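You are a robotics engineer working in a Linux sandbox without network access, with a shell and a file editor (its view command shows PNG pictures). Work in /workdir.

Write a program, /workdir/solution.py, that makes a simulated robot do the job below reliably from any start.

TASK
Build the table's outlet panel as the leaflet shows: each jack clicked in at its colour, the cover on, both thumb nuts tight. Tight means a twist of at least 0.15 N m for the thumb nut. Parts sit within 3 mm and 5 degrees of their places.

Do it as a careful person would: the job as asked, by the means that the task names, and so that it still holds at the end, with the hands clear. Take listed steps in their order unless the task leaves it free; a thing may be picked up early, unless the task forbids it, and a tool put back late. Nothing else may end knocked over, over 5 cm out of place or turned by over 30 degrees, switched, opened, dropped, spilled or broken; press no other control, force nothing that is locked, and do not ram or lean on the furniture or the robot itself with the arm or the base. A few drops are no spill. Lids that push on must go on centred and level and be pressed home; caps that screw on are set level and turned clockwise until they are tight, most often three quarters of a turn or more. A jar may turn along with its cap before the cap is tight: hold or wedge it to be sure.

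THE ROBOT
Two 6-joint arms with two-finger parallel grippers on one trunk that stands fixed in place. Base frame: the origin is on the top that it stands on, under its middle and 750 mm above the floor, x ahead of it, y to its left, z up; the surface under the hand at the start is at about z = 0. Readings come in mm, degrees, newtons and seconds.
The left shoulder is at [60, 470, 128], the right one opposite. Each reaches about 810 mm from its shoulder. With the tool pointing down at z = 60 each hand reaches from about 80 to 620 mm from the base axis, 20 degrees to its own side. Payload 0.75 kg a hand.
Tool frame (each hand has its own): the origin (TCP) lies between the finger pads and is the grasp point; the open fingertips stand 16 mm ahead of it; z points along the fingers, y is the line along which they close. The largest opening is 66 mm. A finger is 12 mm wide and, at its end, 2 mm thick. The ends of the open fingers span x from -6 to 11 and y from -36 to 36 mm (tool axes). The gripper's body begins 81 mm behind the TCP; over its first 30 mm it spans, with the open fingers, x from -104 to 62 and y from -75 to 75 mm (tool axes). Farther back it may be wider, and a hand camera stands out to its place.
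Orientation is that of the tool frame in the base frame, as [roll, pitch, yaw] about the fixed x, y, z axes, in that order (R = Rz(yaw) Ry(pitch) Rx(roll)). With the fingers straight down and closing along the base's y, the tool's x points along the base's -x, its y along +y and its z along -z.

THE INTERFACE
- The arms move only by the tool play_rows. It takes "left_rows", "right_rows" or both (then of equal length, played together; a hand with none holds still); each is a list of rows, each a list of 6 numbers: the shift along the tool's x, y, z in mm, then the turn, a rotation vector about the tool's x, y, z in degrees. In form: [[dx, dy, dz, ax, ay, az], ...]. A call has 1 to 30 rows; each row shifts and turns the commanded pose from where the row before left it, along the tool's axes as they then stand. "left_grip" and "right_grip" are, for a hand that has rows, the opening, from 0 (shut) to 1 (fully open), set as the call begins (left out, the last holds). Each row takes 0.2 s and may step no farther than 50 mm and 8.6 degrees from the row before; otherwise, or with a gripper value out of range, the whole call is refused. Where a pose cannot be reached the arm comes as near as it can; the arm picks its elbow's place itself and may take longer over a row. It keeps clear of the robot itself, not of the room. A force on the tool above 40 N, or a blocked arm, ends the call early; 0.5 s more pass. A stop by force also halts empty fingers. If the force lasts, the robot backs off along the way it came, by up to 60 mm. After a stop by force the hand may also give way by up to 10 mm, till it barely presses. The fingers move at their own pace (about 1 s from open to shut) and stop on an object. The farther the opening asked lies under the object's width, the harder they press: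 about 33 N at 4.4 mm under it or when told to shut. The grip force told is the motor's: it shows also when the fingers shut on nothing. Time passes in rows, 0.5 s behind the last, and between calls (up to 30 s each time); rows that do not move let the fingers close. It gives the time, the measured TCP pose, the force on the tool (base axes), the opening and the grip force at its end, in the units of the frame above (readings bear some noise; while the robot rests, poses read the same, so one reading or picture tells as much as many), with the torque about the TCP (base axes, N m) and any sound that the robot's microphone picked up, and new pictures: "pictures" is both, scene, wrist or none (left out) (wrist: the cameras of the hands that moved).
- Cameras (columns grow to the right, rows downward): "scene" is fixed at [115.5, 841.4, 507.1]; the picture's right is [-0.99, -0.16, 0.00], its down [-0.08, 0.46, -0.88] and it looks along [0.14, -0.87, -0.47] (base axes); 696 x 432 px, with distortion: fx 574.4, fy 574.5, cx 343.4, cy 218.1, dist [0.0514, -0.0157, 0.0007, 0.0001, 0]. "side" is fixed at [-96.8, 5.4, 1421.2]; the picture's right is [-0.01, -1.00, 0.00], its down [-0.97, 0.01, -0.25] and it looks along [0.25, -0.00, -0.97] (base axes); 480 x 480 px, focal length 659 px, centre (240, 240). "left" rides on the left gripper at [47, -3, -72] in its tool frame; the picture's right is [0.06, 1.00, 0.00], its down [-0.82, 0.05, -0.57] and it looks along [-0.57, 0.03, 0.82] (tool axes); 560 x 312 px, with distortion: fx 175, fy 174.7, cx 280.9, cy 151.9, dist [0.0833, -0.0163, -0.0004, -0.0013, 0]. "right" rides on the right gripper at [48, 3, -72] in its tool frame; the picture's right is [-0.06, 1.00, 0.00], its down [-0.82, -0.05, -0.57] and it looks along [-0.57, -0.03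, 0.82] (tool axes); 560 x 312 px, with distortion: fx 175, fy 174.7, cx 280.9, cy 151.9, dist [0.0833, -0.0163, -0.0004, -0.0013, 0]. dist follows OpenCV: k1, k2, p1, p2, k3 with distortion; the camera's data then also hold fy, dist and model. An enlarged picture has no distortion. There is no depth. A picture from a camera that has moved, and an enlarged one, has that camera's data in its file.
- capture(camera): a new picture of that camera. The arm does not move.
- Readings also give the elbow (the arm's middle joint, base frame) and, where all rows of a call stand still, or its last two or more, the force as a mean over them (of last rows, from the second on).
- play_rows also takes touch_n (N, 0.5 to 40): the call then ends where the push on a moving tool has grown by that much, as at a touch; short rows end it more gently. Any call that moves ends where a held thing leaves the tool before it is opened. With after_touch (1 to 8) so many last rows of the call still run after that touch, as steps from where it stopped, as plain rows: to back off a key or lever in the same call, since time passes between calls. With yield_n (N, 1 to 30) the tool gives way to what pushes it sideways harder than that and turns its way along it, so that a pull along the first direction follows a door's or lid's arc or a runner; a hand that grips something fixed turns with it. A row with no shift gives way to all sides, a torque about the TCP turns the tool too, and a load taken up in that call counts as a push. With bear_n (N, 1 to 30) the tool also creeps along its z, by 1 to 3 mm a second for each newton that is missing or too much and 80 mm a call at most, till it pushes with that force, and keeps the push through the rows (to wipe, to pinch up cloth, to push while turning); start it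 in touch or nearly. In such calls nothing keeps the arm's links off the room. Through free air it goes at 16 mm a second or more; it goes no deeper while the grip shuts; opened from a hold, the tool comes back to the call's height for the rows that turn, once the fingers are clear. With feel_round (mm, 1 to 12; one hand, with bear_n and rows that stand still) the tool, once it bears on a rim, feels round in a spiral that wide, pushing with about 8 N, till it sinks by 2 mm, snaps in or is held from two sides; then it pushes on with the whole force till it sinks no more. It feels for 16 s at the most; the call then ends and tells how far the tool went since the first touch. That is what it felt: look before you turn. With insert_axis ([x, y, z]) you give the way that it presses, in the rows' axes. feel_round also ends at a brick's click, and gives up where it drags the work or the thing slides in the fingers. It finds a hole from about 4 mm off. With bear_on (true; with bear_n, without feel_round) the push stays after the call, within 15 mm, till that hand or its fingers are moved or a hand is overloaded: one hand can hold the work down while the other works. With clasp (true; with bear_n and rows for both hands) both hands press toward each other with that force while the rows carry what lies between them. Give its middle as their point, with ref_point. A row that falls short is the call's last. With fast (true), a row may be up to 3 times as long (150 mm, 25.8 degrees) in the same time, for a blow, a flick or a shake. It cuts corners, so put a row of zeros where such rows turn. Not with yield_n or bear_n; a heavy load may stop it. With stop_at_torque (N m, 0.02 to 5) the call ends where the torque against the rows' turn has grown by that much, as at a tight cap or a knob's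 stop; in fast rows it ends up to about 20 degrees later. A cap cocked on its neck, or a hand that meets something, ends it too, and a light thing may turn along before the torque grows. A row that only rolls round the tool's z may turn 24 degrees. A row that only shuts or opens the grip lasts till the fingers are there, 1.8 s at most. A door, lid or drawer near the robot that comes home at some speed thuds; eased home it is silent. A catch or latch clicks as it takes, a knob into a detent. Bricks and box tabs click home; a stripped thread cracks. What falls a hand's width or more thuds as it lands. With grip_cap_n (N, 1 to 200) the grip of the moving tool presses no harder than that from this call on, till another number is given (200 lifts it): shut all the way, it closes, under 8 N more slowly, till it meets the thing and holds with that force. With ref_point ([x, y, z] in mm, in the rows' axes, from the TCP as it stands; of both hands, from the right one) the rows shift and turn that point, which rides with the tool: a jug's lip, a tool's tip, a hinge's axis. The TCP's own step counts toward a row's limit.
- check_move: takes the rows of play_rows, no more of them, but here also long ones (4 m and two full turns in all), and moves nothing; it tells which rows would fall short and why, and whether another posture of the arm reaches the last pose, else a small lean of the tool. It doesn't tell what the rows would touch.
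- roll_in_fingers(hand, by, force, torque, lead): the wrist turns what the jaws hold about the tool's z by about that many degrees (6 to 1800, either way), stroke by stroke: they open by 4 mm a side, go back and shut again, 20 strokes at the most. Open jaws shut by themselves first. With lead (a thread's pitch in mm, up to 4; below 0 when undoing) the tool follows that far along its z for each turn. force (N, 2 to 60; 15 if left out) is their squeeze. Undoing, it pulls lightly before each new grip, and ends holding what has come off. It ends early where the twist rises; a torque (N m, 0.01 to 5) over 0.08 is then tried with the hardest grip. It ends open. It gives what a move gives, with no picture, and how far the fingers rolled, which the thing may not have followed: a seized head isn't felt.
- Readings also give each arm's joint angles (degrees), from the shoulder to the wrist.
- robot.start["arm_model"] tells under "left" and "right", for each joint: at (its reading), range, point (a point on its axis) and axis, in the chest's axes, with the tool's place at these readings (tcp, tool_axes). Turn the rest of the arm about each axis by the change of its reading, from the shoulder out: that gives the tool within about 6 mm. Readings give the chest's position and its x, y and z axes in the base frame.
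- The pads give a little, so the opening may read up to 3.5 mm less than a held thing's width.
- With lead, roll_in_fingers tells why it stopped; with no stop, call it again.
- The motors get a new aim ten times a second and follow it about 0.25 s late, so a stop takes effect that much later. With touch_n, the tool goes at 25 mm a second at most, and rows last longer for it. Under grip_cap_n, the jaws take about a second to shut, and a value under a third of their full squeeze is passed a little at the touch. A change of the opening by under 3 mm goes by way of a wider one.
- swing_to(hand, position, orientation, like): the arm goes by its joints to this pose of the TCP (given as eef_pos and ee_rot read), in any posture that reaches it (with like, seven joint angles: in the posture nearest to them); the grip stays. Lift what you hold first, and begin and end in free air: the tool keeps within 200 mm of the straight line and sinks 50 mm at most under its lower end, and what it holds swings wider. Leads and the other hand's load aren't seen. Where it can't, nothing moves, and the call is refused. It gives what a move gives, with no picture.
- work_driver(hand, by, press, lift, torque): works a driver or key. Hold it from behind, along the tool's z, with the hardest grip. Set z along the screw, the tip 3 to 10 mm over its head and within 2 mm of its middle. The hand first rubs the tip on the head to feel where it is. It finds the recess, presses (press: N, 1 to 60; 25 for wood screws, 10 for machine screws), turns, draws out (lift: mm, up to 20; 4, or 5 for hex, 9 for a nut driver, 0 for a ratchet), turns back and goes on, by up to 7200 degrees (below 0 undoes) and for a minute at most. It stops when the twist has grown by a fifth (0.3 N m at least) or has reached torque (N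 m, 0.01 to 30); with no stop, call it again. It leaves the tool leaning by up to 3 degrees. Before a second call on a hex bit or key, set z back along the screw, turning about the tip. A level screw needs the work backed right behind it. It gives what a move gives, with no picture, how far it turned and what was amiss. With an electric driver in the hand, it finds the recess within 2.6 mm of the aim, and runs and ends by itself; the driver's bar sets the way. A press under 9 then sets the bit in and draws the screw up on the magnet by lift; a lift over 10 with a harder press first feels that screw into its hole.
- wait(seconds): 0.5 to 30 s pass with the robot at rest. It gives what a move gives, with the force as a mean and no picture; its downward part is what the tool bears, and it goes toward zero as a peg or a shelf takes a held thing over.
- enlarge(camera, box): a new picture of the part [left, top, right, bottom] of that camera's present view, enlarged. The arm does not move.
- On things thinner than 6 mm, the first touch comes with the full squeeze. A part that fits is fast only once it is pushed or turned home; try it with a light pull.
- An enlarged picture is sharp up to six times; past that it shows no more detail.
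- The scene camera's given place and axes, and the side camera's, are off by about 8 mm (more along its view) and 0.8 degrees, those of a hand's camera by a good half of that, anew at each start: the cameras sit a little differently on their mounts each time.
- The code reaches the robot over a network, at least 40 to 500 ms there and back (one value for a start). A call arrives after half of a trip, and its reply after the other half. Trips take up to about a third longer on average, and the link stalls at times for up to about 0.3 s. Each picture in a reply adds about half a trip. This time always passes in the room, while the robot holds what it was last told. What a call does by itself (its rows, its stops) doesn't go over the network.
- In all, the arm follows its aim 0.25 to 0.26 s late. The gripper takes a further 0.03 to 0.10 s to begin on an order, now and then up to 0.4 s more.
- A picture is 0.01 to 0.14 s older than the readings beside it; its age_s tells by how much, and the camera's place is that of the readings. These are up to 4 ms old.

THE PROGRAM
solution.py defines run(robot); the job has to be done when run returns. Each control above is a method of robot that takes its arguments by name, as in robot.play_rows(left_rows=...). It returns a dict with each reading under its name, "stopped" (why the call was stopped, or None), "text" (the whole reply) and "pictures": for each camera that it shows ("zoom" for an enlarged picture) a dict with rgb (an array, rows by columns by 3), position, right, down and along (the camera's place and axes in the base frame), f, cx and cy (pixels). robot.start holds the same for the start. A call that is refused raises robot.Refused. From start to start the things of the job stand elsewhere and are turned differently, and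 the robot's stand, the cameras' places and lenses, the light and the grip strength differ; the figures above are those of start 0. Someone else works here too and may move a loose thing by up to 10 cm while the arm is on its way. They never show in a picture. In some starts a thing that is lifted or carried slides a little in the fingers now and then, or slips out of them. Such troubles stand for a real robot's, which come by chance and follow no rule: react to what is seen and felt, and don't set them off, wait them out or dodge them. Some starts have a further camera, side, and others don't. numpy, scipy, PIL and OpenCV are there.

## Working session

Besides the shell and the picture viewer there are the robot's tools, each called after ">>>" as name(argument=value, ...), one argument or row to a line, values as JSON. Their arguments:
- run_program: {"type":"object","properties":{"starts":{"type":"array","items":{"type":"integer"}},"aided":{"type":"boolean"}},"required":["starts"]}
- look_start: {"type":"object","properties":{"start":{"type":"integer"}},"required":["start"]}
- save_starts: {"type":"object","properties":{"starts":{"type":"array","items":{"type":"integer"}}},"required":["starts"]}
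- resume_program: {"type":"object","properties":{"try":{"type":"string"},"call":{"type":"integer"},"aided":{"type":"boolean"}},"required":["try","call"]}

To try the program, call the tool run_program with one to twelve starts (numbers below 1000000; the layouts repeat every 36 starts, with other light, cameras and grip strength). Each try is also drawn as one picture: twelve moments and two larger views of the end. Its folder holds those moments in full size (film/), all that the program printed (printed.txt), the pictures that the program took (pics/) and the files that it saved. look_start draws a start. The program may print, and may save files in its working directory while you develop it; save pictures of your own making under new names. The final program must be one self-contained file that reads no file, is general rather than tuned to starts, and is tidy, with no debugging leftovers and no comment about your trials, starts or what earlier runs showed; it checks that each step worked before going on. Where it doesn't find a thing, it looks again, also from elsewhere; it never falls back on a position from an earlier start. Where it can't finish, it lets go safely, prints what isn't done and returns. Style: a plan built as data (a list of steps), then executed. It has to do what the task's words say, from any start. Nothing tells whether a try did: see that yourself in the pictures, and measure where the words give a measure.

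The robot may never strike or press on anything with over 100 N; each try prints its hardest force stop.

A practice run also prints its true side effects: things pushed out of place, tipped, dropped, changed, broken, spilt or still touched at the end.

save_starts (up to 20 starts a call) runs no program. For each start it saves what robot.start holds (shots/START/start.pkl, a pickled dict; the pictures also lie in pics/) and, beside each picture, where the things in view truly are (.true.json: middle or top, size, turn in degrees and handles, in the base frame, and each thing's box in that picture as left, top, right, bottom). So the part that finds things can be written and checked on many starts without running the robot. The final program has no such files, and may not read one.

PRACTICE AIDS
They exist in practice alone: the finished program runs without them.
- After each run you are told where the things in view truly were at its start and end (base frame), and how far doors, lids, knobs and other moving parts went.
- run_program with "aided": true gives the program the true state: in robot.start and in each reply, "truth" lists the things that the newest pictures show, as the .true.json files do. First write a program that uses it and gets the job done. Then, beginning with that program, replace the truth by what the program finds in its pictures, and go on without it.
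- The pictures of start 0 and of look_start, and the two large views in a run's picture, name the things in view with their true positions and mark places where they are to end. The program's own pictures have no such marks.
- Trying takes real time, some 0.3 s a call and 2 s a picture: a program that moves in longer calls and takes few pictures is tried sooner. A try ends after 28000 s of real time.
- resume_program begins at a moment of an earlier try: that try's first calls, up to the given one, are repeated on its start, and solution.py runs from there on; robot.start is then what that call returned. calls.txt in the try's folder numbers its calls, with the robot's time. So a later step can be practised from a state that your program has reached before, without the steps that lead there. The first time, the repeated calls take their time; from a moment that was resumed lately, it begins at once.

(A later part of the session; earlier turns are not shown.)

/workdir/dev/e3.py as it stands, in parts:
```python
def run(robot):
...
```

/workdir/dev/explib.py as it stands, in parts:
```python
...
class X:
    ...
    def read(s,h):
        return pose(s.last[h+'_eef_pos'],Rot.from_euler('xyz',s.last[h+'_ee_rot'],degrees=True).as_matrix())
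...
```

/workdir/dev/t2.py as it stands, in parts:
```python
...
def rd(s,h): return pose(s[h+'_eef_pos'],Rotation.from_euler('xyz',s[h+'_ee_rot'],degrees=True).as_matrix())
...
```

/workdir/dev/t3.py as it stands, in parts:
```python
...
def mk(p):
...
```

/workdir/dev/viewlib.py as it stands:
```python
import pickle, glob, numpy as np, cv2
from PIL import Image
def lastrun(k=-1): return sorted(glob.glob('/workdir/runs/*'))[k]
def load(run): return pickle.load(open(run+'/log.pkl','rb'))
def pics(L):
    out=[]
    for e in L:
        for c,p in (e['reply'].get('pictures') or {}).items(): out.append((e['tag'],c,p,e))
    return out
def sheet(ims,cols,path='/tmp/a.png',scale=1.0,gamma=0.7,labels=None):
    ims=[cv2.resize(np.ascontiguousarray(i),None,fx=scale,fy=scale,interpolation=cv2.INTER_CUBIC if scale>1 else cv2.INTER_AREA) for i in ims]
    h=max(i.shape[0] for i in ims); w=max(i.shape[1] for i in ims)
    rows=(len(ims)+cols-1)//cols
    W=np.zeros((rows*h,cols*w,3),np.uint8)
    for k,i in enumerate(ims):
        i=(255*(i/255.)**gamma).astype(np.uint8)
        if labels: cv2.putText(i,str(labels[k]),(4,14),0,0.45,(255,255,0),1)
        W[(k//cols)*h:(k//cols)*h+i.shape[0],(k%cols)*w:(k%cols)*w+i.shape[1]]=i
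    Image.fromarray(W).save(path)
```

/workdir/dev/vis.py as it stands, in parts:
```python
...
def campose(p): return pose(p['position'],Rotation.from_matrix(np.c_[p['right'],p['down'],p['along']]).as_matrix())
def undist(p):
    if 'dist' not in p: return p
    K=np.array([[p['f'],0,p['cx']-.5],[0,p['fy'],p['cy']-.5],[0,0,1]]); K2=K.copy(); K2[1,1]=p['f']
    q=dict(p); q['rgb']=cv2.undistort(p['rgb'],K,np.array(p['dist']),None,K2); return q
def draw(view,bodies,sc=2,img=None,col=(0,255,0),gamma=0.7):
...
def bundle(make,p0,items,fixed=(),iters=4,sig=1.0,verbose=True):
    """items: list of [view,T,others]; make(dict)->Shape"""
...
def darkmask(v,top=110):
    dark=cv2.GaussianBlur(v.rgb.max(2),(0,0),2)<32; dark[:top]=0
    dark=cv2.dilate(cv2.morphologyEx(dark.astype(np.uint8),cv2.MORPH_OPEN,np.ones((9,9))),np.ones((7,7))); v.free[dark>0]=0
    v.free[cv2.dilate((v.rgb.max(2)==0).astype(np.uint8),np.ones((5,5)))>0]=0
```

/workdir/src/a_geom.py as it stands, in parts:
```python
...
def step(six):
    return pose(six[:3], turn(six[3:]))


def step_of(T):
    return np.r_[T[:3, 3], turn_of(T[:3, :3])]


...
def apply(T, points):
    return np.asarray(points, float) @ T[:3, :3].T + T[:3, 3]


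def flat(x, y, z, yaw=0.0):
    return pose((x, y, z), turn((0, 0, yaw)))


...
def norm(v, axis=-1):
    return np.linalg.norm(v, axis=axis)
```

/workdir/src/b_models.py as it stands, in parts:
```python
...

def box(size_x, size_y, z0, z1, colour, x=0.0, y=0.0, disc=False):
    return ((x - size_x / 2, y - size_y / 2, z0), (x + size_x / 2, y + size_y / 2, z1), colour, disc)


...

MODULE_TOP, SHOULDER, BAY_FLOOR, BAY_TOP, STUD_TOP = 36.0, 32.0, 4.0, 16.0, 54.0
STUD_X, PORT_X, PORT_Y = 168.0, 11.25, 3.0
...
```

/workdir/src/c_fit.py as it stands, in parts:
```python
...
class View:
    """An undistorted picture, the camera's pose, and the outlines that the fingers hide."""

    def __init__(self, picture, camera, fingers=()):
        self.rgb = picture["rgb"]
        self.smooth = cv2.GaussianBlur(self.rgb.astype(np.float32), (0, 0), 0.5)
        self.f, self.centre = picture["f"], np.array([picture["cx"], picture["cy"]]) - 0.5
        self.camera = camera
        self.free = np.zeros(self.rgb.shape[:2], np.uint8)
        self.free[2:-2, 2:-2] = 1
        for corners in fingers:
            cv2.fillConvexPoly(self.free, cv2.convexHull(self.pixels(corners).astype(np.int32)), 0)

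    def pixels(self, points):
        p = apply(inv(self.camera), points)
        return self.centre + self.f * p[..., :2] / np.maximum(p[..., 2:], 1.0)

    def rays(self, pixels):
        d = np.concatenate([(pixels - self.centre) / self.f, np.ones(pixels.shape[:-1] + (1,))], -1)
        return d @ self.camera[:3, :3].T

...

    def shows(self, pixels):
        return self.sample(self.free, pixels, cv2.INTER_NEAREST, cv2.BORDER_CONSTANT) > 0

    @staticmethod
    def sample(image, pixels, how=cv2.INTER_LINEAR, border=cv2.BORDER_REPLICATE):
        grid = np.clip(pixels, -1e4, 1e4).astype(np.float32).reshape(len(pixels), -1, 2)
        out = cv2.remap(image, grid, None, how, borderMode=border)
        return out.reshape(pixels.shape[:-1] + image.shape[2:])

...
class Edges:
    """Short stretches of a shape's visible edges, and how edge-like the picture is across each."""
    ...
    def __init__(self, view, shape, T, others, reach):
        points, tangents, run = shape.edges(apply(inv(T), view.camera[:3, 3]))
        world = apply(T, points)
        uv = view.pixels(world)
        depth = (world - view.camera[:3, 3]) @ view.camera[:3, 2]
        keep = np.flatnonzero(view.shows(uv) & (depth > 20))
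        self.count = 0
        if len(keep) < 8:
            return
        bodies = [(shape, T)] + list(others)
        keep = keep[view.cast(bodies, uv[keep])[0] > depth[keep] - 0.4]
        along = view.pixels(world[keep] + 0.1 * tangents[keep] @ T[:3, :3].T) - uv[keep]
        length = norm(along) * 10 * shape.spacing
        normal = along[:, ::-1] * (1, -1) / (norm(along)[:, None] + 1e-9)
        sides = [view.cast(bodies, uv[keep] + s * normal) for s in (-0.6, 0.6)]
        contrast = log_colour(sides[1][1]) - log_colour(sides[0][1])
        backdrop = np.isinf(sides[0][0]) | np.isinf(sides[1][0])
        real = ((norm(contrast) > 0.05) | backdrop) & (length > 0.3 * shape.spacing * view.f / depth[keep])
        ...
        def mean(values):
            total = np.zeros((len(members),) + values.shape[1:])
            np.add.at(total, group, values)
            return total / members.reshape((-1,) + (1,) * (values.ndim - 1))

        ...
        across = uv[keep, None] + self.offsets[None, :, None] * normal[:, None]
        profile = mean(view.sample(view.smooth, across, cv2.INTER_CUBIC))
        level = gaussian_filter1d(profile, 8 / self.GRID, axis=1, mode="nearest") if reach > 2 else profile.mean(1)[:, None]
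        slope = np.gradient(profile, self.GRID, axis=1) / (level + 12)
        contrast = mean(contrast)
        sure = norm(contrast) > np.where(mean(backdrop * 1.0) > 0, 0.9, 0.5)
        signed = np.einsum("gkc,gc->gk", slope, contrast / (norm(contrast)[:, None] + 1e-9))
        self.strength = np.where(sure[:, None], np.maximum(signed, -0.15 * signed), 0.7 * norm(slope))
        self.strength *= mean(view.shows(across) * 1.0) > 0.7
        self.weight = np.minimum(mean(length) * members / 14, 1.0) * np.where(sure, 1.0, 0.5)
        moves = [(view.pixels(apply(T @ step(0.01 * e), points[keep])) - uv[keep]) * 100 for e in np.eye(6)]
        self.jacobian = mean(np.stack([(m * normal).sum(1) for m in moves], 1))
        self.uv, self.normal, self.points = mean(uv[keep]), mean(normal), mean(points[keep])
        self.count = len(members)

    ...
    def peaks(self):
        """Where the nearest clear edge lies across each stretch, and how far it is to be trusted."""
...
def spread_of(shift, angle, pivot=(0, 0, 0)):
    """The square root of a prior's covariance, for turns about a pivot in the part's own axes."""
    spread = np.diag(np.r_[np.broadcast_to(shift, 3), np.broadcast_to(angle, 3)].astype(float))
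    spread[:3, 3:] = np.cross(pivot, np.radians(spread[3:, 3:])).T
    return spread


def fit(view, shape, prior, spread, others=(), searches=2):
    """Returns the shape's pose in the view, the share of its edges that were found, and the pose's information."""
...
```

View /tmp/a.png

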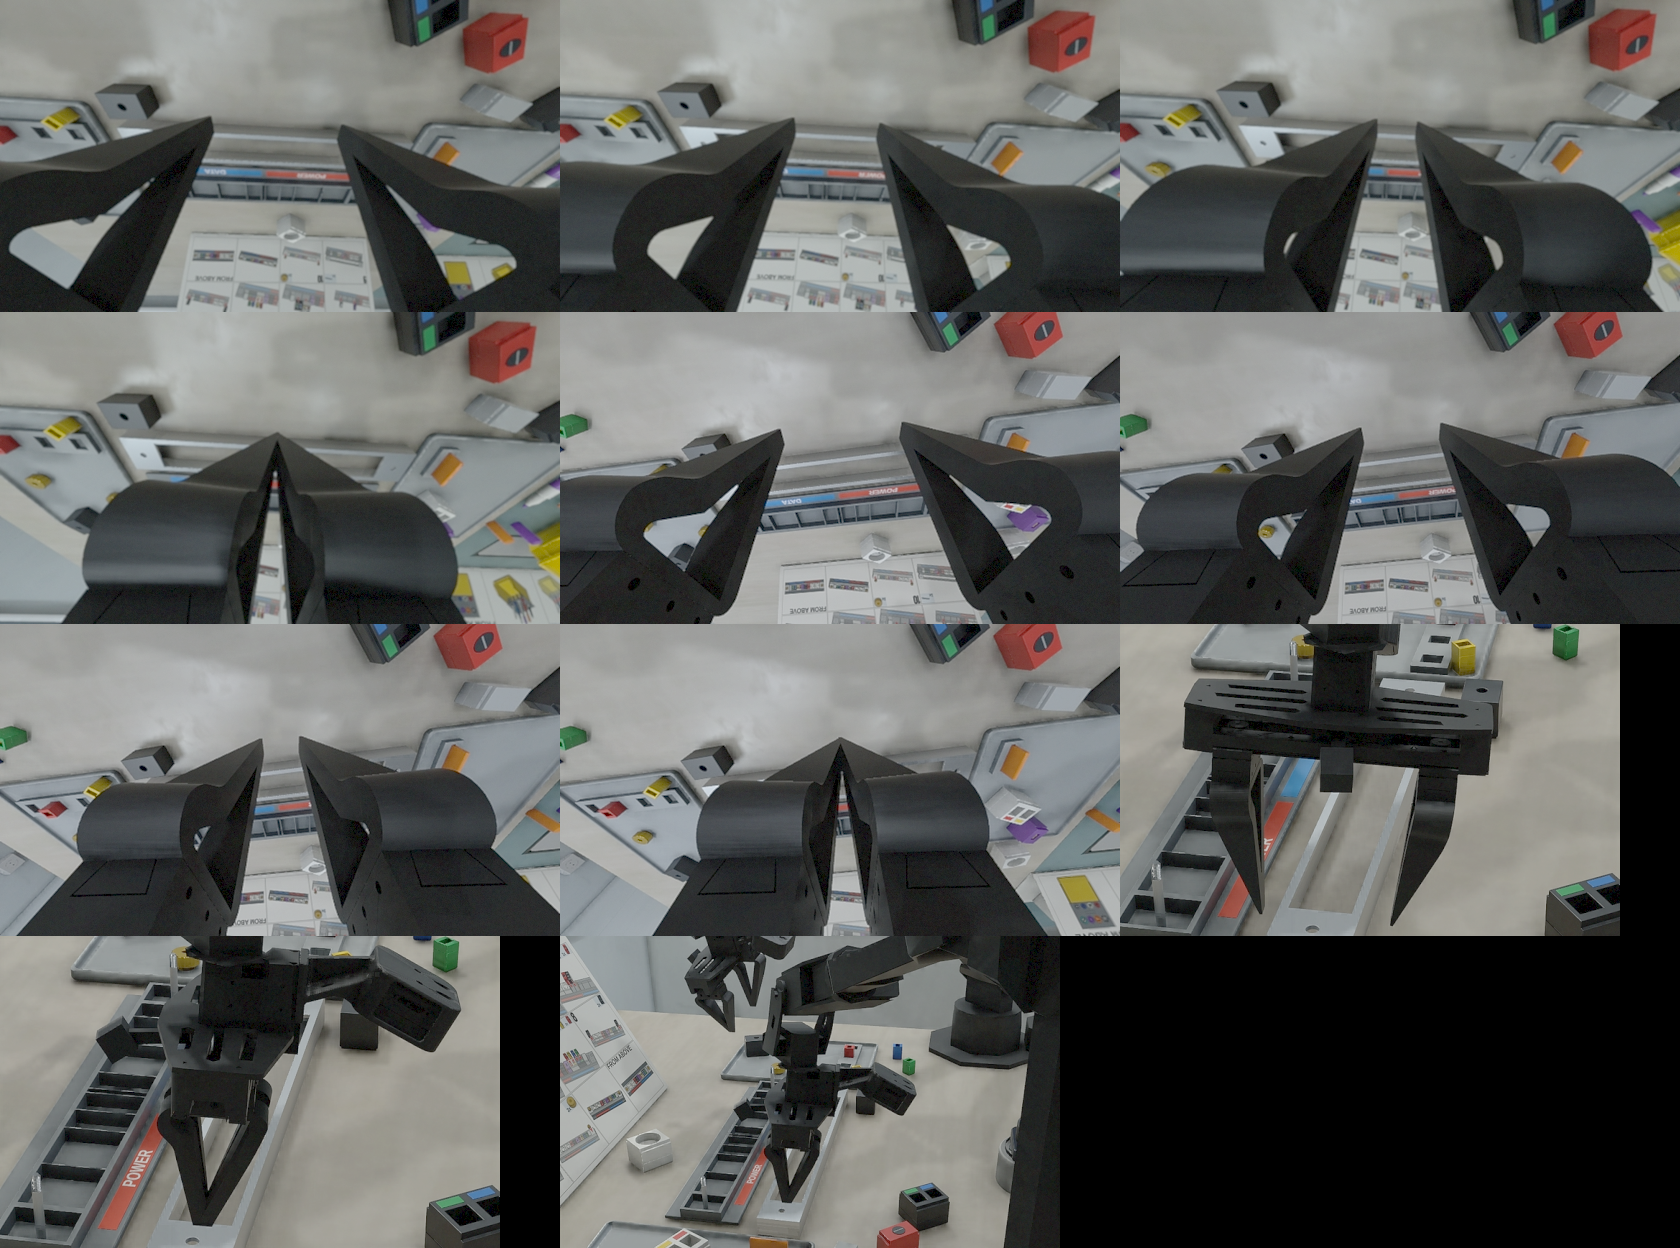

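```bash
cd /workdir/dev; cat > t4.py <<'EOF'
from t3 import *
from t2 import rd
L=load('/workdir/runs/006_start0')
n=0
for e in L:
    for h in('left','right'):
        d=step_of(inv(e['cmd'][h])@rd(e['state'],h))
        if norm(d[3:])>5 and e['tag']=='go' and n<3: n+=1; print(e['tag'],h,d,e['state'][h+'_joint angles'],e['reply']['stopped'],[l for l in e['reply']['text'].split('\n') if ':' not in l or 'short' in l])
P=[q for q in pics(L)+pics(load('/workdir/runs/005_start0'))[:30]+pics(load('/workdir/runs/004_start0')) if q[0] in('cal','rep','sc_stud','w_stud','hoverLz','side0','side1','side2') and q[1]=='zoom']
C=flat(400,-20,0,-90); items=[]; sh=mk(p0)
for t,c,p,e in P:
    v=View(undist(p),campose(p))
    if t[0]!='s': darkmask(v,150)
    piv=apply(inv(C),v.camera[:3,3])
    T,q,info=fit(v,sh,C,spread_of(5,2.5,piv) if t[0]!='s' else spread_of(8,.5,piv),searches=3)
    if t[0]=='s':
        T=C@step([20.3,-5,0,0,0,0]) if 'side' in t else T
        T,q,info=fit(v,sh,T,spread_of([2,3,1],.5),searches=3)
    print(t,round(q,2),end='; ')
    h='left' if norm(np.array(e['state']['left_eef_pos'])-p['position'])<100 else 'right'
    if q>.62: items.append([v,T,[],t,h,e])
its=[i[:3] for i in items]; print()
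p=bundle(mk,p0,its,fixed=['L'],iters=5)
sh=mk(p)
sheet([draw(a[0],[(sh,a[1])],1) for a,i in list(zip(its,items))[6:45:5]],3,gamma=1)
pickle.dump([(i[4],i[3],C@inv(a[1])@a[0].camera,i[5]['state']) for a,i in zip(its,items) if i[3] in('cal','rep')],open('/tmp/cal.pkl','wb'))
EOF
python3 t4.py; python3 t2.py | grep -v "^ \[" | grep -v zero| grep -v '^\[\['| head -70
```

```text
go left [ 41.38  -8.56 -16.9   -5.6   -0.37 136.  ] [45.6, 26.8, 0.0, 68.0, -1.7, 84.8, 174.7] None ['left hand out of reach, approached as far as the arm can: row 6 (row 6: joint 6 at its end (1 is at the shoulder); short by 1.0 mm and 4.0 degrees)']
go left [ 49.92 -29.06  -8.97 -17.04  -4.06  79.5 ] [43.9, 56.1, 0.0, 15.7, 2.9, 118.7, 51.7] None ['left hand out of reach, approached as far as the arm can: row 17 (row 17: the arm is stretched; short by 5.0 mm and 8.0 degrees)']
go left [  4.34 -39.21  -7.4    6.47   1.31  81.57] [46.8, 32.0, 0.0, 68.9, -5.8, 75.9, 14.3] None []
rep 0.88; rep 0.88; rep 0.86; rep 0.86; rep 0.88; rep 0.88; rep 0.89; rep 0.88; cal 0.92; cal 0.93; cal 0.83; cal 0.89; cal 0.81; cal 0.85; cal 0.81; cal 0.89; cal 0.78; cal 0.82; cal 0.87; cal 0.84; cal 0.88; cal 0.83; cal 0.87; cal 0.85; cal 0.81; cal 0.84; rep 0.91; rep 0.98; rep 0.91; rep 0.98; rep 0.97; rep 0.91; rep 0.97; rep 0.98; cal 0.98; cal 0.83; cal 0.95; cal 0.98; cal 0.93; cal 0.93; cal 0.93; cal 0.92; cal 0.84; cal 0.86; cal 0.94; cal 0.86; cal 0.91; cal 0.85; cal 0.82; cal 0.84; cal 0.91; cal 0.0; sc_stud 0.76; w_stud 0.89; side0 0.89; side1 0.95; side2 0.92; hoverLz 0.81; 
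rms 0.28 floor=4.48(0.05) top=16.15(0.05) inner=43.31(0.02) rib=1.39(0.01) r1=3.21(0.01) r2=28.09(0.02) r3=53.10(0.04) r4=100.68(0.04) r5=75.58(0.03) r6=123.10(0.04) L2=374.65(0.09) W=91.65(0.03) rail=3.84(0.01) thick=5.46(0.03) tx=150.14(0.04) end=3.45(0.04) sd=5.72(0.03) st=53.50(0.08) sx=168.33(0.05) ll=146.08(0.07) lw=11.99(0.01) lz=4.55(0.05) lx=77.16(0.03) ly=35.92(0.01)
left
ik-read [0.03 0.1  0.2  0.04 0.11 0.05] [ 0.    0.01 -0.03  0.01  0.02 -0.  ]
[ 2.3  -0.33  0.9  -4.86 -2.19  1.68 -0.03 -3.71  4.92  0.2   1.12 -1.22  0.    0.    0.  ]
[1.08 1.92 0.69 0.62 0.23 0.18]
[ 2.3  -0.3   0.69 -4.85 -2.14  1.66  0.01 -3.93  5.4   0.2   1.14 -1.22  0.54 -2.49  3.8 ]
[1.1  1.71 0.7  0.61 0.24 0.18]
[ 51.  41.  54.  -0.  85. -39.] [ 2.31 -0.52  1.17 -4.93 -2.35  1.67]
[ 51.  43.  53.  -0.  86. -39.] [ 2.26 -0.35  0.92 -4.82 -2.13  1.54]
[ 51.  43.  54.  -0.  86. -39.] [ 2.26 -0.26  0.76 -4.83 -2.02  1.54]
[ 51.  41.  54.  -0.  85. -39.] [ 2.34 -0.46  1.1  -4.98 -2.3   1.66]
[ 51.  41.  53.  -0.  86. -39.] [ 2.33 -0.48  1.12 -4.93 -2.26  1.67]
[ 51.  41.  54.  -0.  85. -39.] [ 2.35 -0.48  1.02 -5.01 -2.25  1.71]
[ 51.  41.  54.  -0.  85. -39.] [ 2.29 -0.43  1.05 -4.88 -2.31  1.62]
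[ 51.  41.  54.   0.  85. -39.] [ 2.31 -0.41  1.02 -4.93 -2.19  1.61]
[ 51.  49.  28.  -2. 105. 138.] [ 2.45 -0.53  1.33 -5.19 -2.27  1.63]
[ 46.  33.  64.   6.  79. 130.] [ 2.42 -0.23  0.52 -5.3  -1.99  1.8 ]
[44. 21. 87.  0. 62. -1.] [ 1.94  0.71 -1.09 -4.03 -0.01  1.05]
[ 52.  44.  46.  -4.  95. 144.] [ 2.33 -0.21  0.74 -4.93 -2.18  1.71]
[ 44.  29.  69.  -5.  88. 135.] [ 1.89 -1.31  2.18 -4.05 -3.33  1.6 ]
[ 43.  20.  84.   3.  74. 128.] [ 1.81 -0.62  1.08 -4.02 -2.51  0.86]
[ 43.  25.  81.  -1.  74. 134.] [ 2.47 -0.06  0.22 -5.07 -1.57  2.04]
[47. 23. 76. -1. 75.  3.] [ 2.5  -0.44  0.98 -5.   -2.24  1.96]
[ 50.  37.  52.  -6.  98. -44.] [ 2.62 -0.74  1.44 -4.95 -2.35  2.05]
[44. 24. 83. -0. 65.  2.] [ 2.43 -0.79  1.57 -5.13 -2.84  1.98]
[ 45.  29.  65.  -5.  91. 134.] [ 1.97 -1.49  2.39 -4.22 -3.39  1.55]
[ 46.  22.  78.   4.  75. -42.] [ 2.53 -0.71  1.28 -5.   -2.51  1.9 ]
[ 45.  25.  69.  -0.  86. 131.] [ 1.48 -2.16  3.51 -3.58 -4.46  0.98]
[ 46.  27.  68.  -2.  85. 175.] [ 2.75 -0.42  0.79 -5.47 -1.89  2.09]
[ 44.  57.  15.   3. 119.  52.] [ 2.27  0.28 -0.31 -4.84 -1.57  1.16]
[47. 32. 69. -6. 76. 14.] [ 2.47 -0.37  0.87 -5.05 -1.98  1.92]
[  43.   43.   48.    8.  104. -128.] [ 1.92  0.8  -1.12 -4.28 -0.65  1.31]
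[  49.   33.   67.    0.   88. -121.] [ 2.18  0.75 -0.96 -4.49 -0.5   1.41]
right
ik-read [0.03 0.29 0.59 0.04 0.3  0.05] [-0.    0.05 -0.09 -0.01  0.05 -0.01]
[ 0.03 -1.26  1.61  1.46 -1.7   2.45  1.04 -0.7  -2.   -0.79 -1.07  1.09  0.    0.    0.  ]
[0.85 1.78 2.31 0.52 0.26 0.19]
[ 0.01 -1.66  1.41  1.5  -1.76  2.41  0.98 -0.91 -1.38 -0.68 -1.05  1.14  0.71  3.34  5.65]
[0.96 1.73 2.07 0.46 0.26 0.19]
[ 48.  35.  66.  -0.  80. -42.] [-0.03 -1.42  1.62  1.5  -1.72  2.3 ]
[ 48.  33.  67.  -0.  80. -42.] [-0.03 -1.49  1.76  1.52 -1.81  2.33]
[ 48.  35.  67.  -0.  80. -42.] [-0.03 -1.42  1.66  1.54 -1.74  2.39]
[ 48.  33.  67.  -0.  79. -42.] [-0.01 -1.47  1.72  1.51 -1.76  2.38]
[ 48.  33.  67.  -0.  80. -42.] [-0.02 -1.53  1.9   1.5  -1.94  2.36]
[ 48.  34.  68.  -0.  79. -42.] [-0.01 -1.57  1.88  1.48 -1.88  2.39]
[ 48.  34.  67.  -0.  80. -42.] [-0.01 -1.51  1.78  1.55 -1.85  2.56]
[ 48.  34.  67.  -0.  80. -42.] [ 0.01 -1.5   1.79  1.51 -1.84  2.4 ]
[ 50.  40.  46.  -6. 101. -42.] [ 0.22 -1.02  0.98  1.36 -1.05  2.61]
[47. 28. 77.  1. 68. -4.] [ 0.18 -1.95  2.54  1.21 -2.69  2.58]
[ 48.  28.  69.   8.  75. -45.] [-0.01 -1.63  1.91  1.4  -1.85  2.18]
[ 49.  34.  58.  -1.  90. -40.] [ 0.12 -1.45  1.72  1.42 -1.7   2.57]
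[  50.   46.   40.   -4.  104. -175.] [ 0.02 -1.33  1.79  1.44 -1.82  2.46]
[  50.   46.   40.   -4.  104. -175.] [ 0.06 -1.3   1.73  1.42 -1.76  2.47]
[  51.   46.   40.   -4.  104. -175.] [ 0.04 -1.39  1.88  1.43 -1.85  2.47]
[ 49.  38.  62.   2.  96. -39.] [-0.07 -1.01  1.16  1.66 -1.58  2.35]
[  49.   56.   29.   -3.  117. -175.] [-0.06 -1.53  2.48  1.67 -2.19  2.41]
[  49.   53.   36.   -5.  105. -172.] [-0.   -1.44  2.11  1.47 -1.96  2.43]
[  56.   32.   68.  -10.   99. -119.] [ 0.51 -0.41  0.11  1.1  -0.6   2.9 ]
[  50.   63.   11.   -5.  126. -165.] [ 0.01 -1.66  0.    1.63 -2.42  2.56]
[ 51.  63.  17.  -8. 125. -96.] [-0.1  -1.27  2.18  2.18 -1.66  2.76]
[  48.   56.   29.   -5.  116. -175.] [ 0.01 -1.34  2.04  1.55 -1.9   2.39]
[  48.   56.   27.   -5.  117. -175.] [ 0.02 -1.64  2.68  1.5  -2.18  2.44]
[  48.   35.   68.   -7.   82. -169.] [ 0.04 -0.87  0.86  1.45 -1.14  2.43]
[  50.   46.   38.   -3.  119. -172.] [-0.1  -2.09  2.76  1.73 -2.69  2.47]
```

View /tmp/a.png

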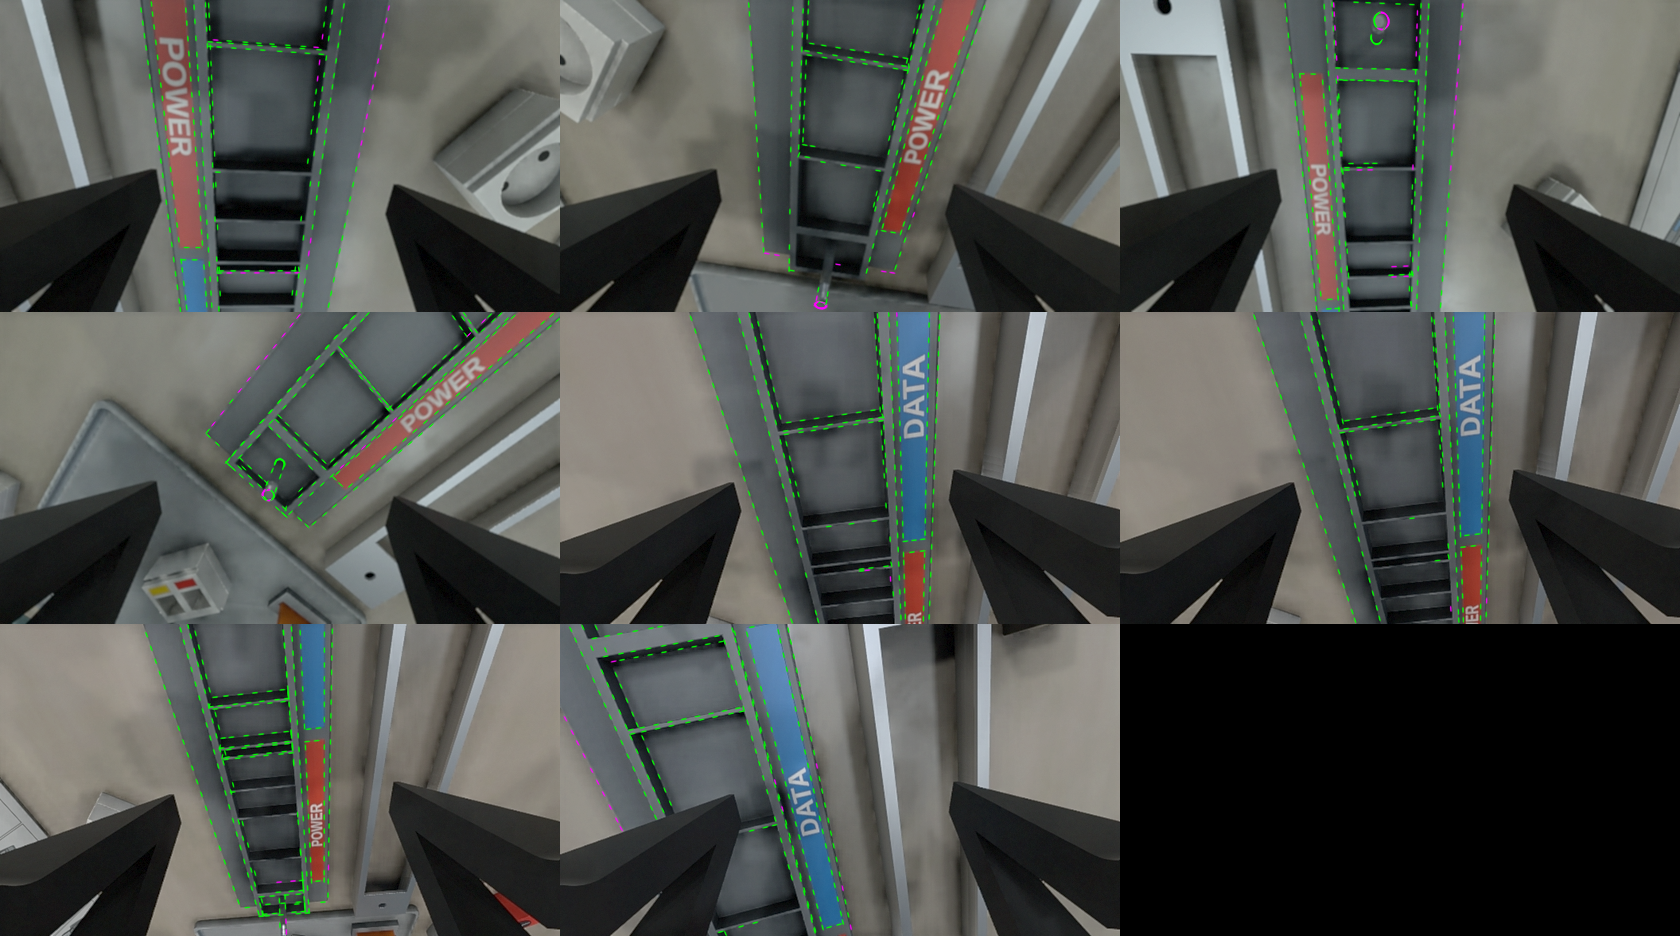

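```bash
cd /workdir/dev
python3 - <<'EOF'
s=open('/workdir/src/b_models.py').read()
a=s.index('def box('); b=s.index('MODULE_TOP, SHOULDER')
new='''def box(size_x, size_y, z0, z1, colour, x=0.0, y=0.0, disc=False, top=None):
    """A box, an upright cylinder, or a taper whose top is given as (size_x, size_y, x, y)."""
    def ring(sx, sy, mx, my, z):
        return [(mx + i * sx / 2, my + j * sy / 2, z) for i, j in ((-1, -1), (1, -1), (1, 1), (-1, 1))]
    return ring(size_x, size_y, x, y, z0) + ring(*(top or (size_x, size_y, x, y)), z1), colour, disc


def patch(size_x, size_y, z, colour, x=0.0, y=0.0, disc=False):
    return box(size_x, size_y, z, z + 0.02, colour, x, y, disc)


class Shape:
    """Convex solids, with points along their edges."""

    def __init__(self, solids, spacing=1.0):
        self.corners, self.colour, self.disc = (np.array([s[i] for s in solids]) for i in range(3))
        self.lo, self.hi = self.corners.min(1), self.corners.max(1)
        self.size = self.hi.max(0) - self.lo.min(0)
        faces = self.corners[:, [(0, 1, 4), (1, 2, 5), (2, 3, 6), (3, 0, 7), (0, 2, 1), (4, 5, 6)]]
        self.normals = np.cross(faces[:, :, 1] - faces[:, :, 0], faces[:, :, 2] - faces[:, :, 0])
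        self.normals /= norm(self.normals)[..., None]
        self.levels = (self.normals * faces[:, :, 0]).sum(-1)
        self.spacing = spacing
        runs = [run for k in range(len(solids)) for run in self._runs(k)]
        self.points, self.tangents = (np.concatenate([r[i] for r in runs]) for i in (0, 1))
        self.run = np.concatenate([np.full(len(r[0]), i) for i, r in enumerate(runs)])

    def _line(self, a, b):
        n = max(1, int(norm(b - a) / self.spacing + 0.37))
        return a + np.outer((np.arange(n) + 0.5) / n, b - a), np.tile((b - a) / norm(b - a), (n, 1))

    def _runs(self, k):
        corners, lo, hi = self.corners[k], self.lo[k], self.hi[k]
        solid = hi[2] - lo[2] > 0.1
        for first in (4, 0) if solid else (4,):
            if self.disc[k]:
                for a in np.linspace(0, 2 * np.pi, 48, endpoint=False).reshape(16, 3):
                    c, s = np.cos(a), np.sin(a)
                    yield (corners[first:first + 4].mean(0) + np.c_[c, s, 0 * a] * (hi[0] - lo[0]) / 2,
                           np.c_[-s, c, 0 * a])
                continue
            for i in range(4):
                yield self._line(corners[first + i], corners[first + (i + 1) % 4])
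                if first == 0:
                    yield self._line(corners[i], corners[i + 4])

    def edges(self, eye):
        """Edge points, their tangents and run numbers, with the cylinders' outlines seen from eye."""
        parts = [(self.points, self.tangents, self.run)]
        for k in np.flatnonzero(self.disc & (self.hi[:, 2] - self.lo[:, 2] > 3)):
            mid, r = (self.lo[k] + self.hi[k])[:2] / 2, (self.hi[k, 0] - self.lo[k, 0]) / 2
            away = eye[:2] - mid
            if norm(away) > 1.5 * r:
                for sign in (-1, 1):
                    a = np.arctan2(away[1], away[0]) + sign * np.arccos(r / norm(away))
                    foot = mid + r * np.array([np.cos(a), np.sin(a)])
                    p, t = self._line(np.r_[foot, self.lo[k, 2]], np.r_[foot, self.hi[k, 2]])
                    parts.append((p, t, np.full(len(p), self.run[-1] + len(parts))))
        return (np.concatenate([p[i] for p in parts]) for i in range(3))

    def cast(self, eye, rays):
        """For each ray: how far it is to the first surface, and the colour expected there."""
        slope = (self.normals.transpose(1, 0, 2) @ rays.T).astype(np.float32) + 1e-9
        t = (self.levels - self.normals @ eye).T[..., None].astype(np.float32) / slope
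        near, far = np.where(slope < 0, t, -np.inf), np.where(slope > 0, t, np.inf)
        for k in np.flatnonzero(self.disc):
            off = eye[:2] - (self.lo[k] + self.hi[k])[:2] / 2
            a, b = (rays[:, :2] ** 2).sum(1), rays[:, :2] @ off
            root = b ** 2 - a * (off @ off - ((self.hi[k, 0] - self.lo[k, 0]) / 2) ** 2)
            half = np.sqrt(np.maximum(root, 0))
            near[:4, k], far[:4, k] = np.where(root > 0, (-b - half) / a, np.inf), (half - b) / a
        enter = near.max(0)
        enter[(enter > far.min(0)) | (enter < 0)] = np.inf
        first, each = enter.argmin(0), np.arange(len(rays))
        on_top = near[5, first, each] >= enter[first, each]
        return enter[first, each], self.colour[first] * np.where(on_top, 1.0, 0.55)[:, None]


'''
s=s[:a]+new+s[b:]
open('/workdir/src/b_models.py','w').write(s)
s=open('/workdir/src/c_fit.py').read()
s=s.replace('''        for corners in fingers:
            cv2.fillConvexPoly(self.free, cv2.convexHull(self.pixels(corners).astype(np.int32)), 0)
''','''        self.fingers, self.clear = list(fingers), self.free.copy()
        for shape, T in self.fingers:
            for corners in apply(T, shape.corners):
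                cv2.fillConvexPoly(self.clear, cv2.convexHull(self.pixels(corners).astype(np.int32)), 0)
        self.clear = cv2.erode(self.clear, np.ones((5, 5), np.uint8))
''')
s=s.replace('''    def shows(self, pixels):
        return self.sample(self.free, pixels, cv2.INTER_NEAREST, cv2.BORDER_CONSTANT) > 0
''','''    def shows(self, pixels, held=False):
        return self.sample(self.free if held else self.clear, pixels, cv2.INTER_NEAREST, cv2.BORDER_CONSTANT) > 0
''')
s=s.replace("keep = np.flatnonzero(view.shows(uv) & (depth > 20))","held = any(norm(apply(inv(tool), world)).min() < 30 for _, tool in view.fingers)\n        keep = np.flatnonzero(view.shows(uv, held) & (depth > 20))")
s=s.replace("bodies = [(shape, T)] + list(others)","bodies = [(shape, T)] + list(others) + (view.fingers if held else [])")
s=s.replace("mean(view.shows(across) * 1.0)","mean(view.shows(across, held) * 1.0)")
s=s.replace("An undistorted picture, the camera's pose, and the outlines that the fingers hide.","An undistorted picture, the camera's pose, and the fingers that stand in it.")
open('/workdir/src/c_fit.py','w').write(s)
EOF
cat > t5.py <<'EOF'
from vis import *
from t2 import rd
L=load('/workdir/runs/006_start0')
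def mkf(p,o):
    S=[]
    for s in(-1,1):
        S.append(box(p['w1'],p['t1'],-24.1,16,(20,20,20),0,s*(o/2+p['g']+p['t1']/2),top=(p['w0'],p['t0'],0,s*(o/2+p['g0']+p['t0']/2))))
    sh=Shape(S,1.0); k=sh.points[:,2]>-20
    sh.points,sh.tangents,sh.run=sh.points[k],sh.tangents[k],sh.run[k]
    return sh
p0=dict(w1=28,t1=16,w0=12,t0=2.1,g=0,g0=0)
ims=[];its=[]
for t,c,p,e in pics(L):
    if t!='fingz': continue
    h='left' if norm(np.array(e['state']['left_eef_pos'])-p['position'])<100 else 'right'
    o=e['state'][h+'_opening']; v=View(p,campose(p)); T=rd(e['state'],h)
    its.append((h,o,v,T))
import t2
def cost(x):
    out=[]
    for (h,o,v,T),E in zip(its,EE):
        pass
X={'left':step([0,0,0,0,0,0]),'right':np.eye(4)}
for h,o,v,T in its:
    sh=mkf(p0,o)
    T2,q,info=fit(v,sh,T,spread_of(4,.4),searches=3)
    print(h,o,round(q,2),step_of(inv(T)@T2)); ims.append(draw(v,[(sh,T2)],1,gamma=.5))
sheet(ims,3,gamma=1)
EOF
python3 t5.py
```

```text
left 65.9 0.88 [ 3.17 -1.6  -7.35 -0.16 -0.95  0.27]
left 42.7 0.62 [ 4.51 -1.83 -9.71 -0.17 -0.73  0.14]
left 20.1 0.4 [ 1.66 -1.65 -2.12 -0.13 -0.15  0.07]
left 0.0 0.4 [ 0.08 -1.8  -0.03 -0.   -0.08 -0.  ]
right 66.1 0.84 [ 2.74  0.42  2.19  0.08 -0.6  -0.01]
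right 43.1 0.68 [ 3.89  0.5  -0.74  0.04 -0.73 -0.1 ]
right 20.1 0.65 [ 5.32  0.59 -3.47  0.18 -0.75 -0.16]
right 0.1 0.53 [ 3.48  0.66  1.55 -0.01 -0.12  0.01]
```

View /tmp/a.png

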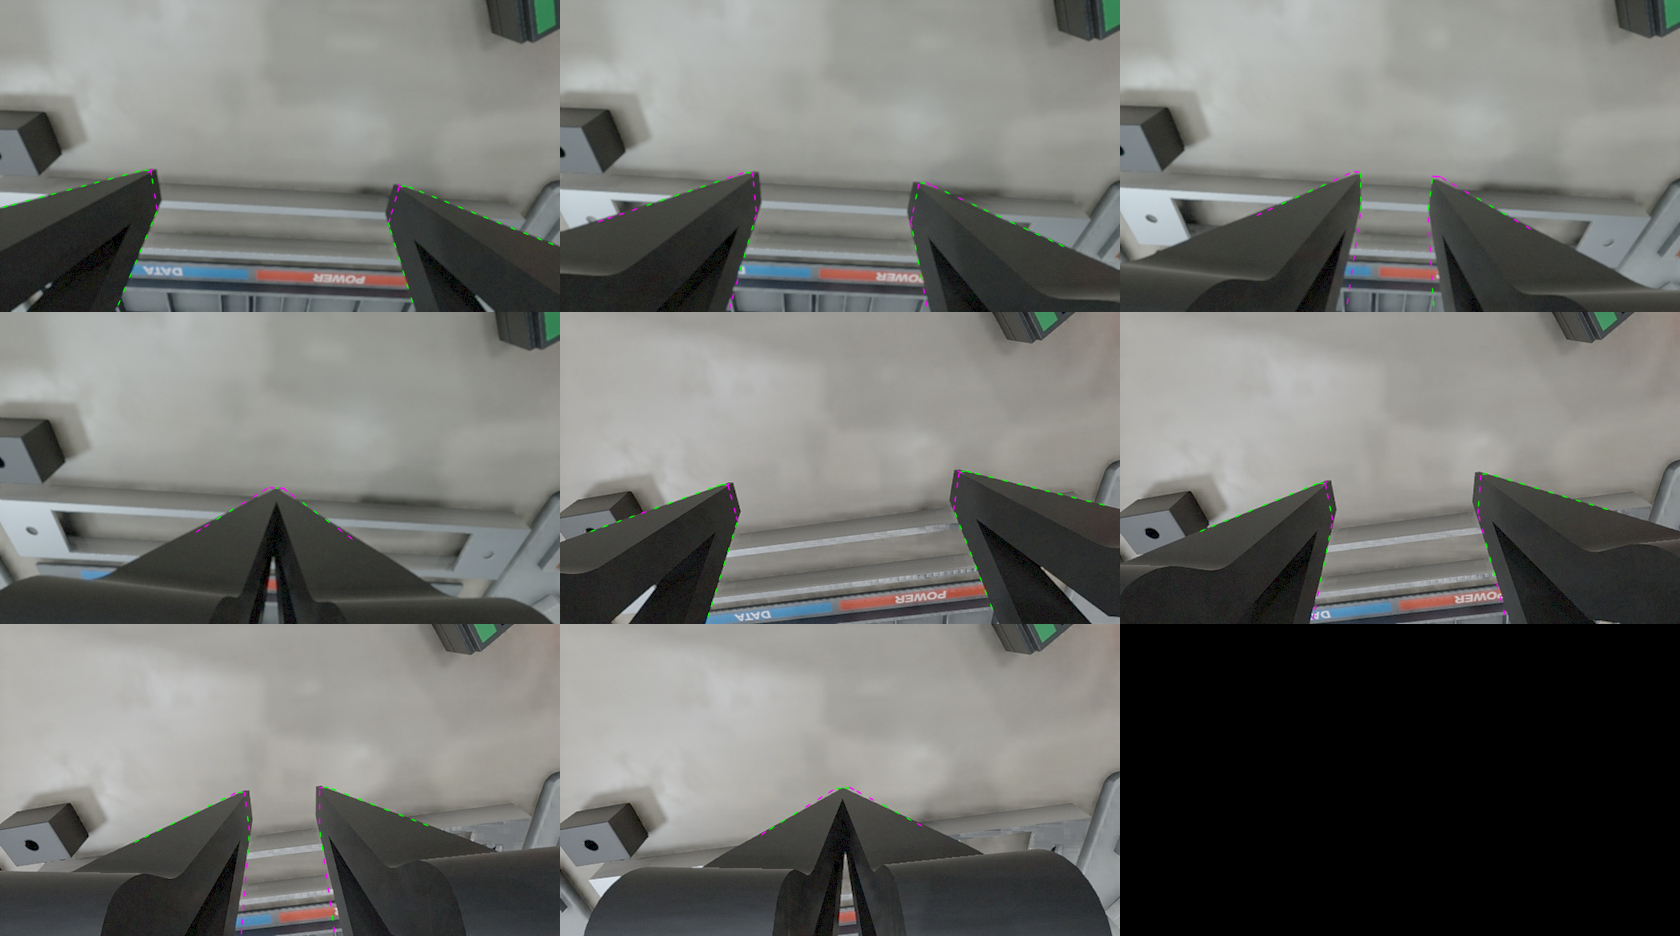

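```bash
cd /workdir/dev; cat > t6.py <<'EOF'
from vis import *
from t2 import rd
L=load('/workdir/runs/006_start0')
def mkf(p,o):
    S=[]
    for s in(-1,1):
        S.append(box(p['w1'],p['t1'],-24.1,16,(20,20,20),p['x1'],s*(o/2+p['g']+p['t1']/2),top=(p['w0'],p['t0'],0,s*(o/2+p['g0']+p['t0']/2))))
    sh=Shape(S,1.0); k=sh.points[:,2]>-19.5
    sh.points,sh.tangents,sh.run=sh.points[k],sh.tangents[k],sh.run[k]
    return sh
p=dict(w1=28,t1=15,w0=10.2,t0=1.5,g=2.5,g0=-.5,x1=0); names=list(p); p0=dict(p)
its=[]
for t,c,pp,e in pics(L):
    if t!='fingz': continue
    h='left' if norm(np.array(e['state']['left_eef_pos'])-pp['position'])<100 else 'right'
    its.append((h,e['state'][h+'_opening'],View(pp,campose(pp)),rd(e['state'],h)))
X={'left':np.array([2,-1.6,-5.,0,0,0]),'right':np.array([2,.5,3.,0,0,0])}
for reach in (8,8,6,6,4,3,2,2,1,1):
    n=len(names); H=np.diag([1/9.]*n+[.01,.01,.01,6,6,6]*2); H[6,6]=100; g=-H@np.r_[[p[k]-p0[k] for k in names],X['left'],X['right']]; rs=[]
    for h,o,v,T in its:
        T=T@step(X[h]); sh=mkf(p,o); e=Edges(v,sh,T,[],reach); keep,mean,normal=e.dbg
        b=v.pixels(apply(T,sh.points[keep]))
        J=np.zeros((e.count,n+12))
        for i,k in enumerate(names): J[:,i]=mean(((v.pixels(apply(T,mkf({**p,k:p[k]+1e-4},o).points[keep]))-b)*normal).sum(1))/1e-4
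        j=n+(6 if h=='right' else 0); J[:,j:j+6]=e.jacobian
        s,t=e.peaks(); w=e.weight*t/(1+(s/reach)**2)**2*4
        H+=J.T@(J*w[:,None]); g+=J.T@(w*s); rs.append(np.sqrt((w*s*s).sum()/w.sum()))
    d=np.linalg.solve(H,g)
    for k,x in zip(names,d): p[k]+=x
    X['left']+=d[n:n+6];X['right']+=d[n+6:]
print({k:round(float(v),2) for k,v in p.items()},X,np.array(rs),np.sqrt(np.diag(np.linalg.inv(H))))
ims=[]
for h,o,v,T in its:
    sh=mkf(p,o); ims.append(draw(v,[(sh,T@step(X[h]))],1,gamma=.5))
    if o>60:
        T2,q,info=fit(v,sh,T,spread_of(4,.2),searches=3); print(h,q,step_of(inv(T)@T2), step_of(inv(inv(T)@v.camera)@inv(T@step(X[h]))@v.camera))
sheet([i[140:] for i in ims],3,gamma=1)
EOF
python3 t6.py
```

```text
{'w1': 28.9, 't1': 13.33, 'w0': 10.23, 't0': 1.17, 'g': 2.18, 'g0': 0.03, 'x1': -0.05} {'left': array([ 2.36, -1.71, -2.96, -0.29, -0.08,  0.21]), 'right': array([1.76, 0.43, 7.32, 0.21, 0.78, 0.04])} [0.45 0.6  0.47 0.78 0.37 0.23 0.58 0.55] [0.28 0.28 0.14 0.22 0.08 0.05 0.1  0.08 0.03 0.21 0.09 0.24 0.07 0.08 0.03 0.22 0.1  0.23 0.07]
left 0.88787615560226 [ 2.15 -1.61 -2.72 -0.15  0.17  0.24] [ 1.76  0.44  3.85  0.1  -0.12 -0.34]
right 0.8115590753016301 [ 1.62  0.32  7.17  0.    0.15 -0.02] [-0.71  4.44 -5.06 -0.77  0.23  0.12]
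```

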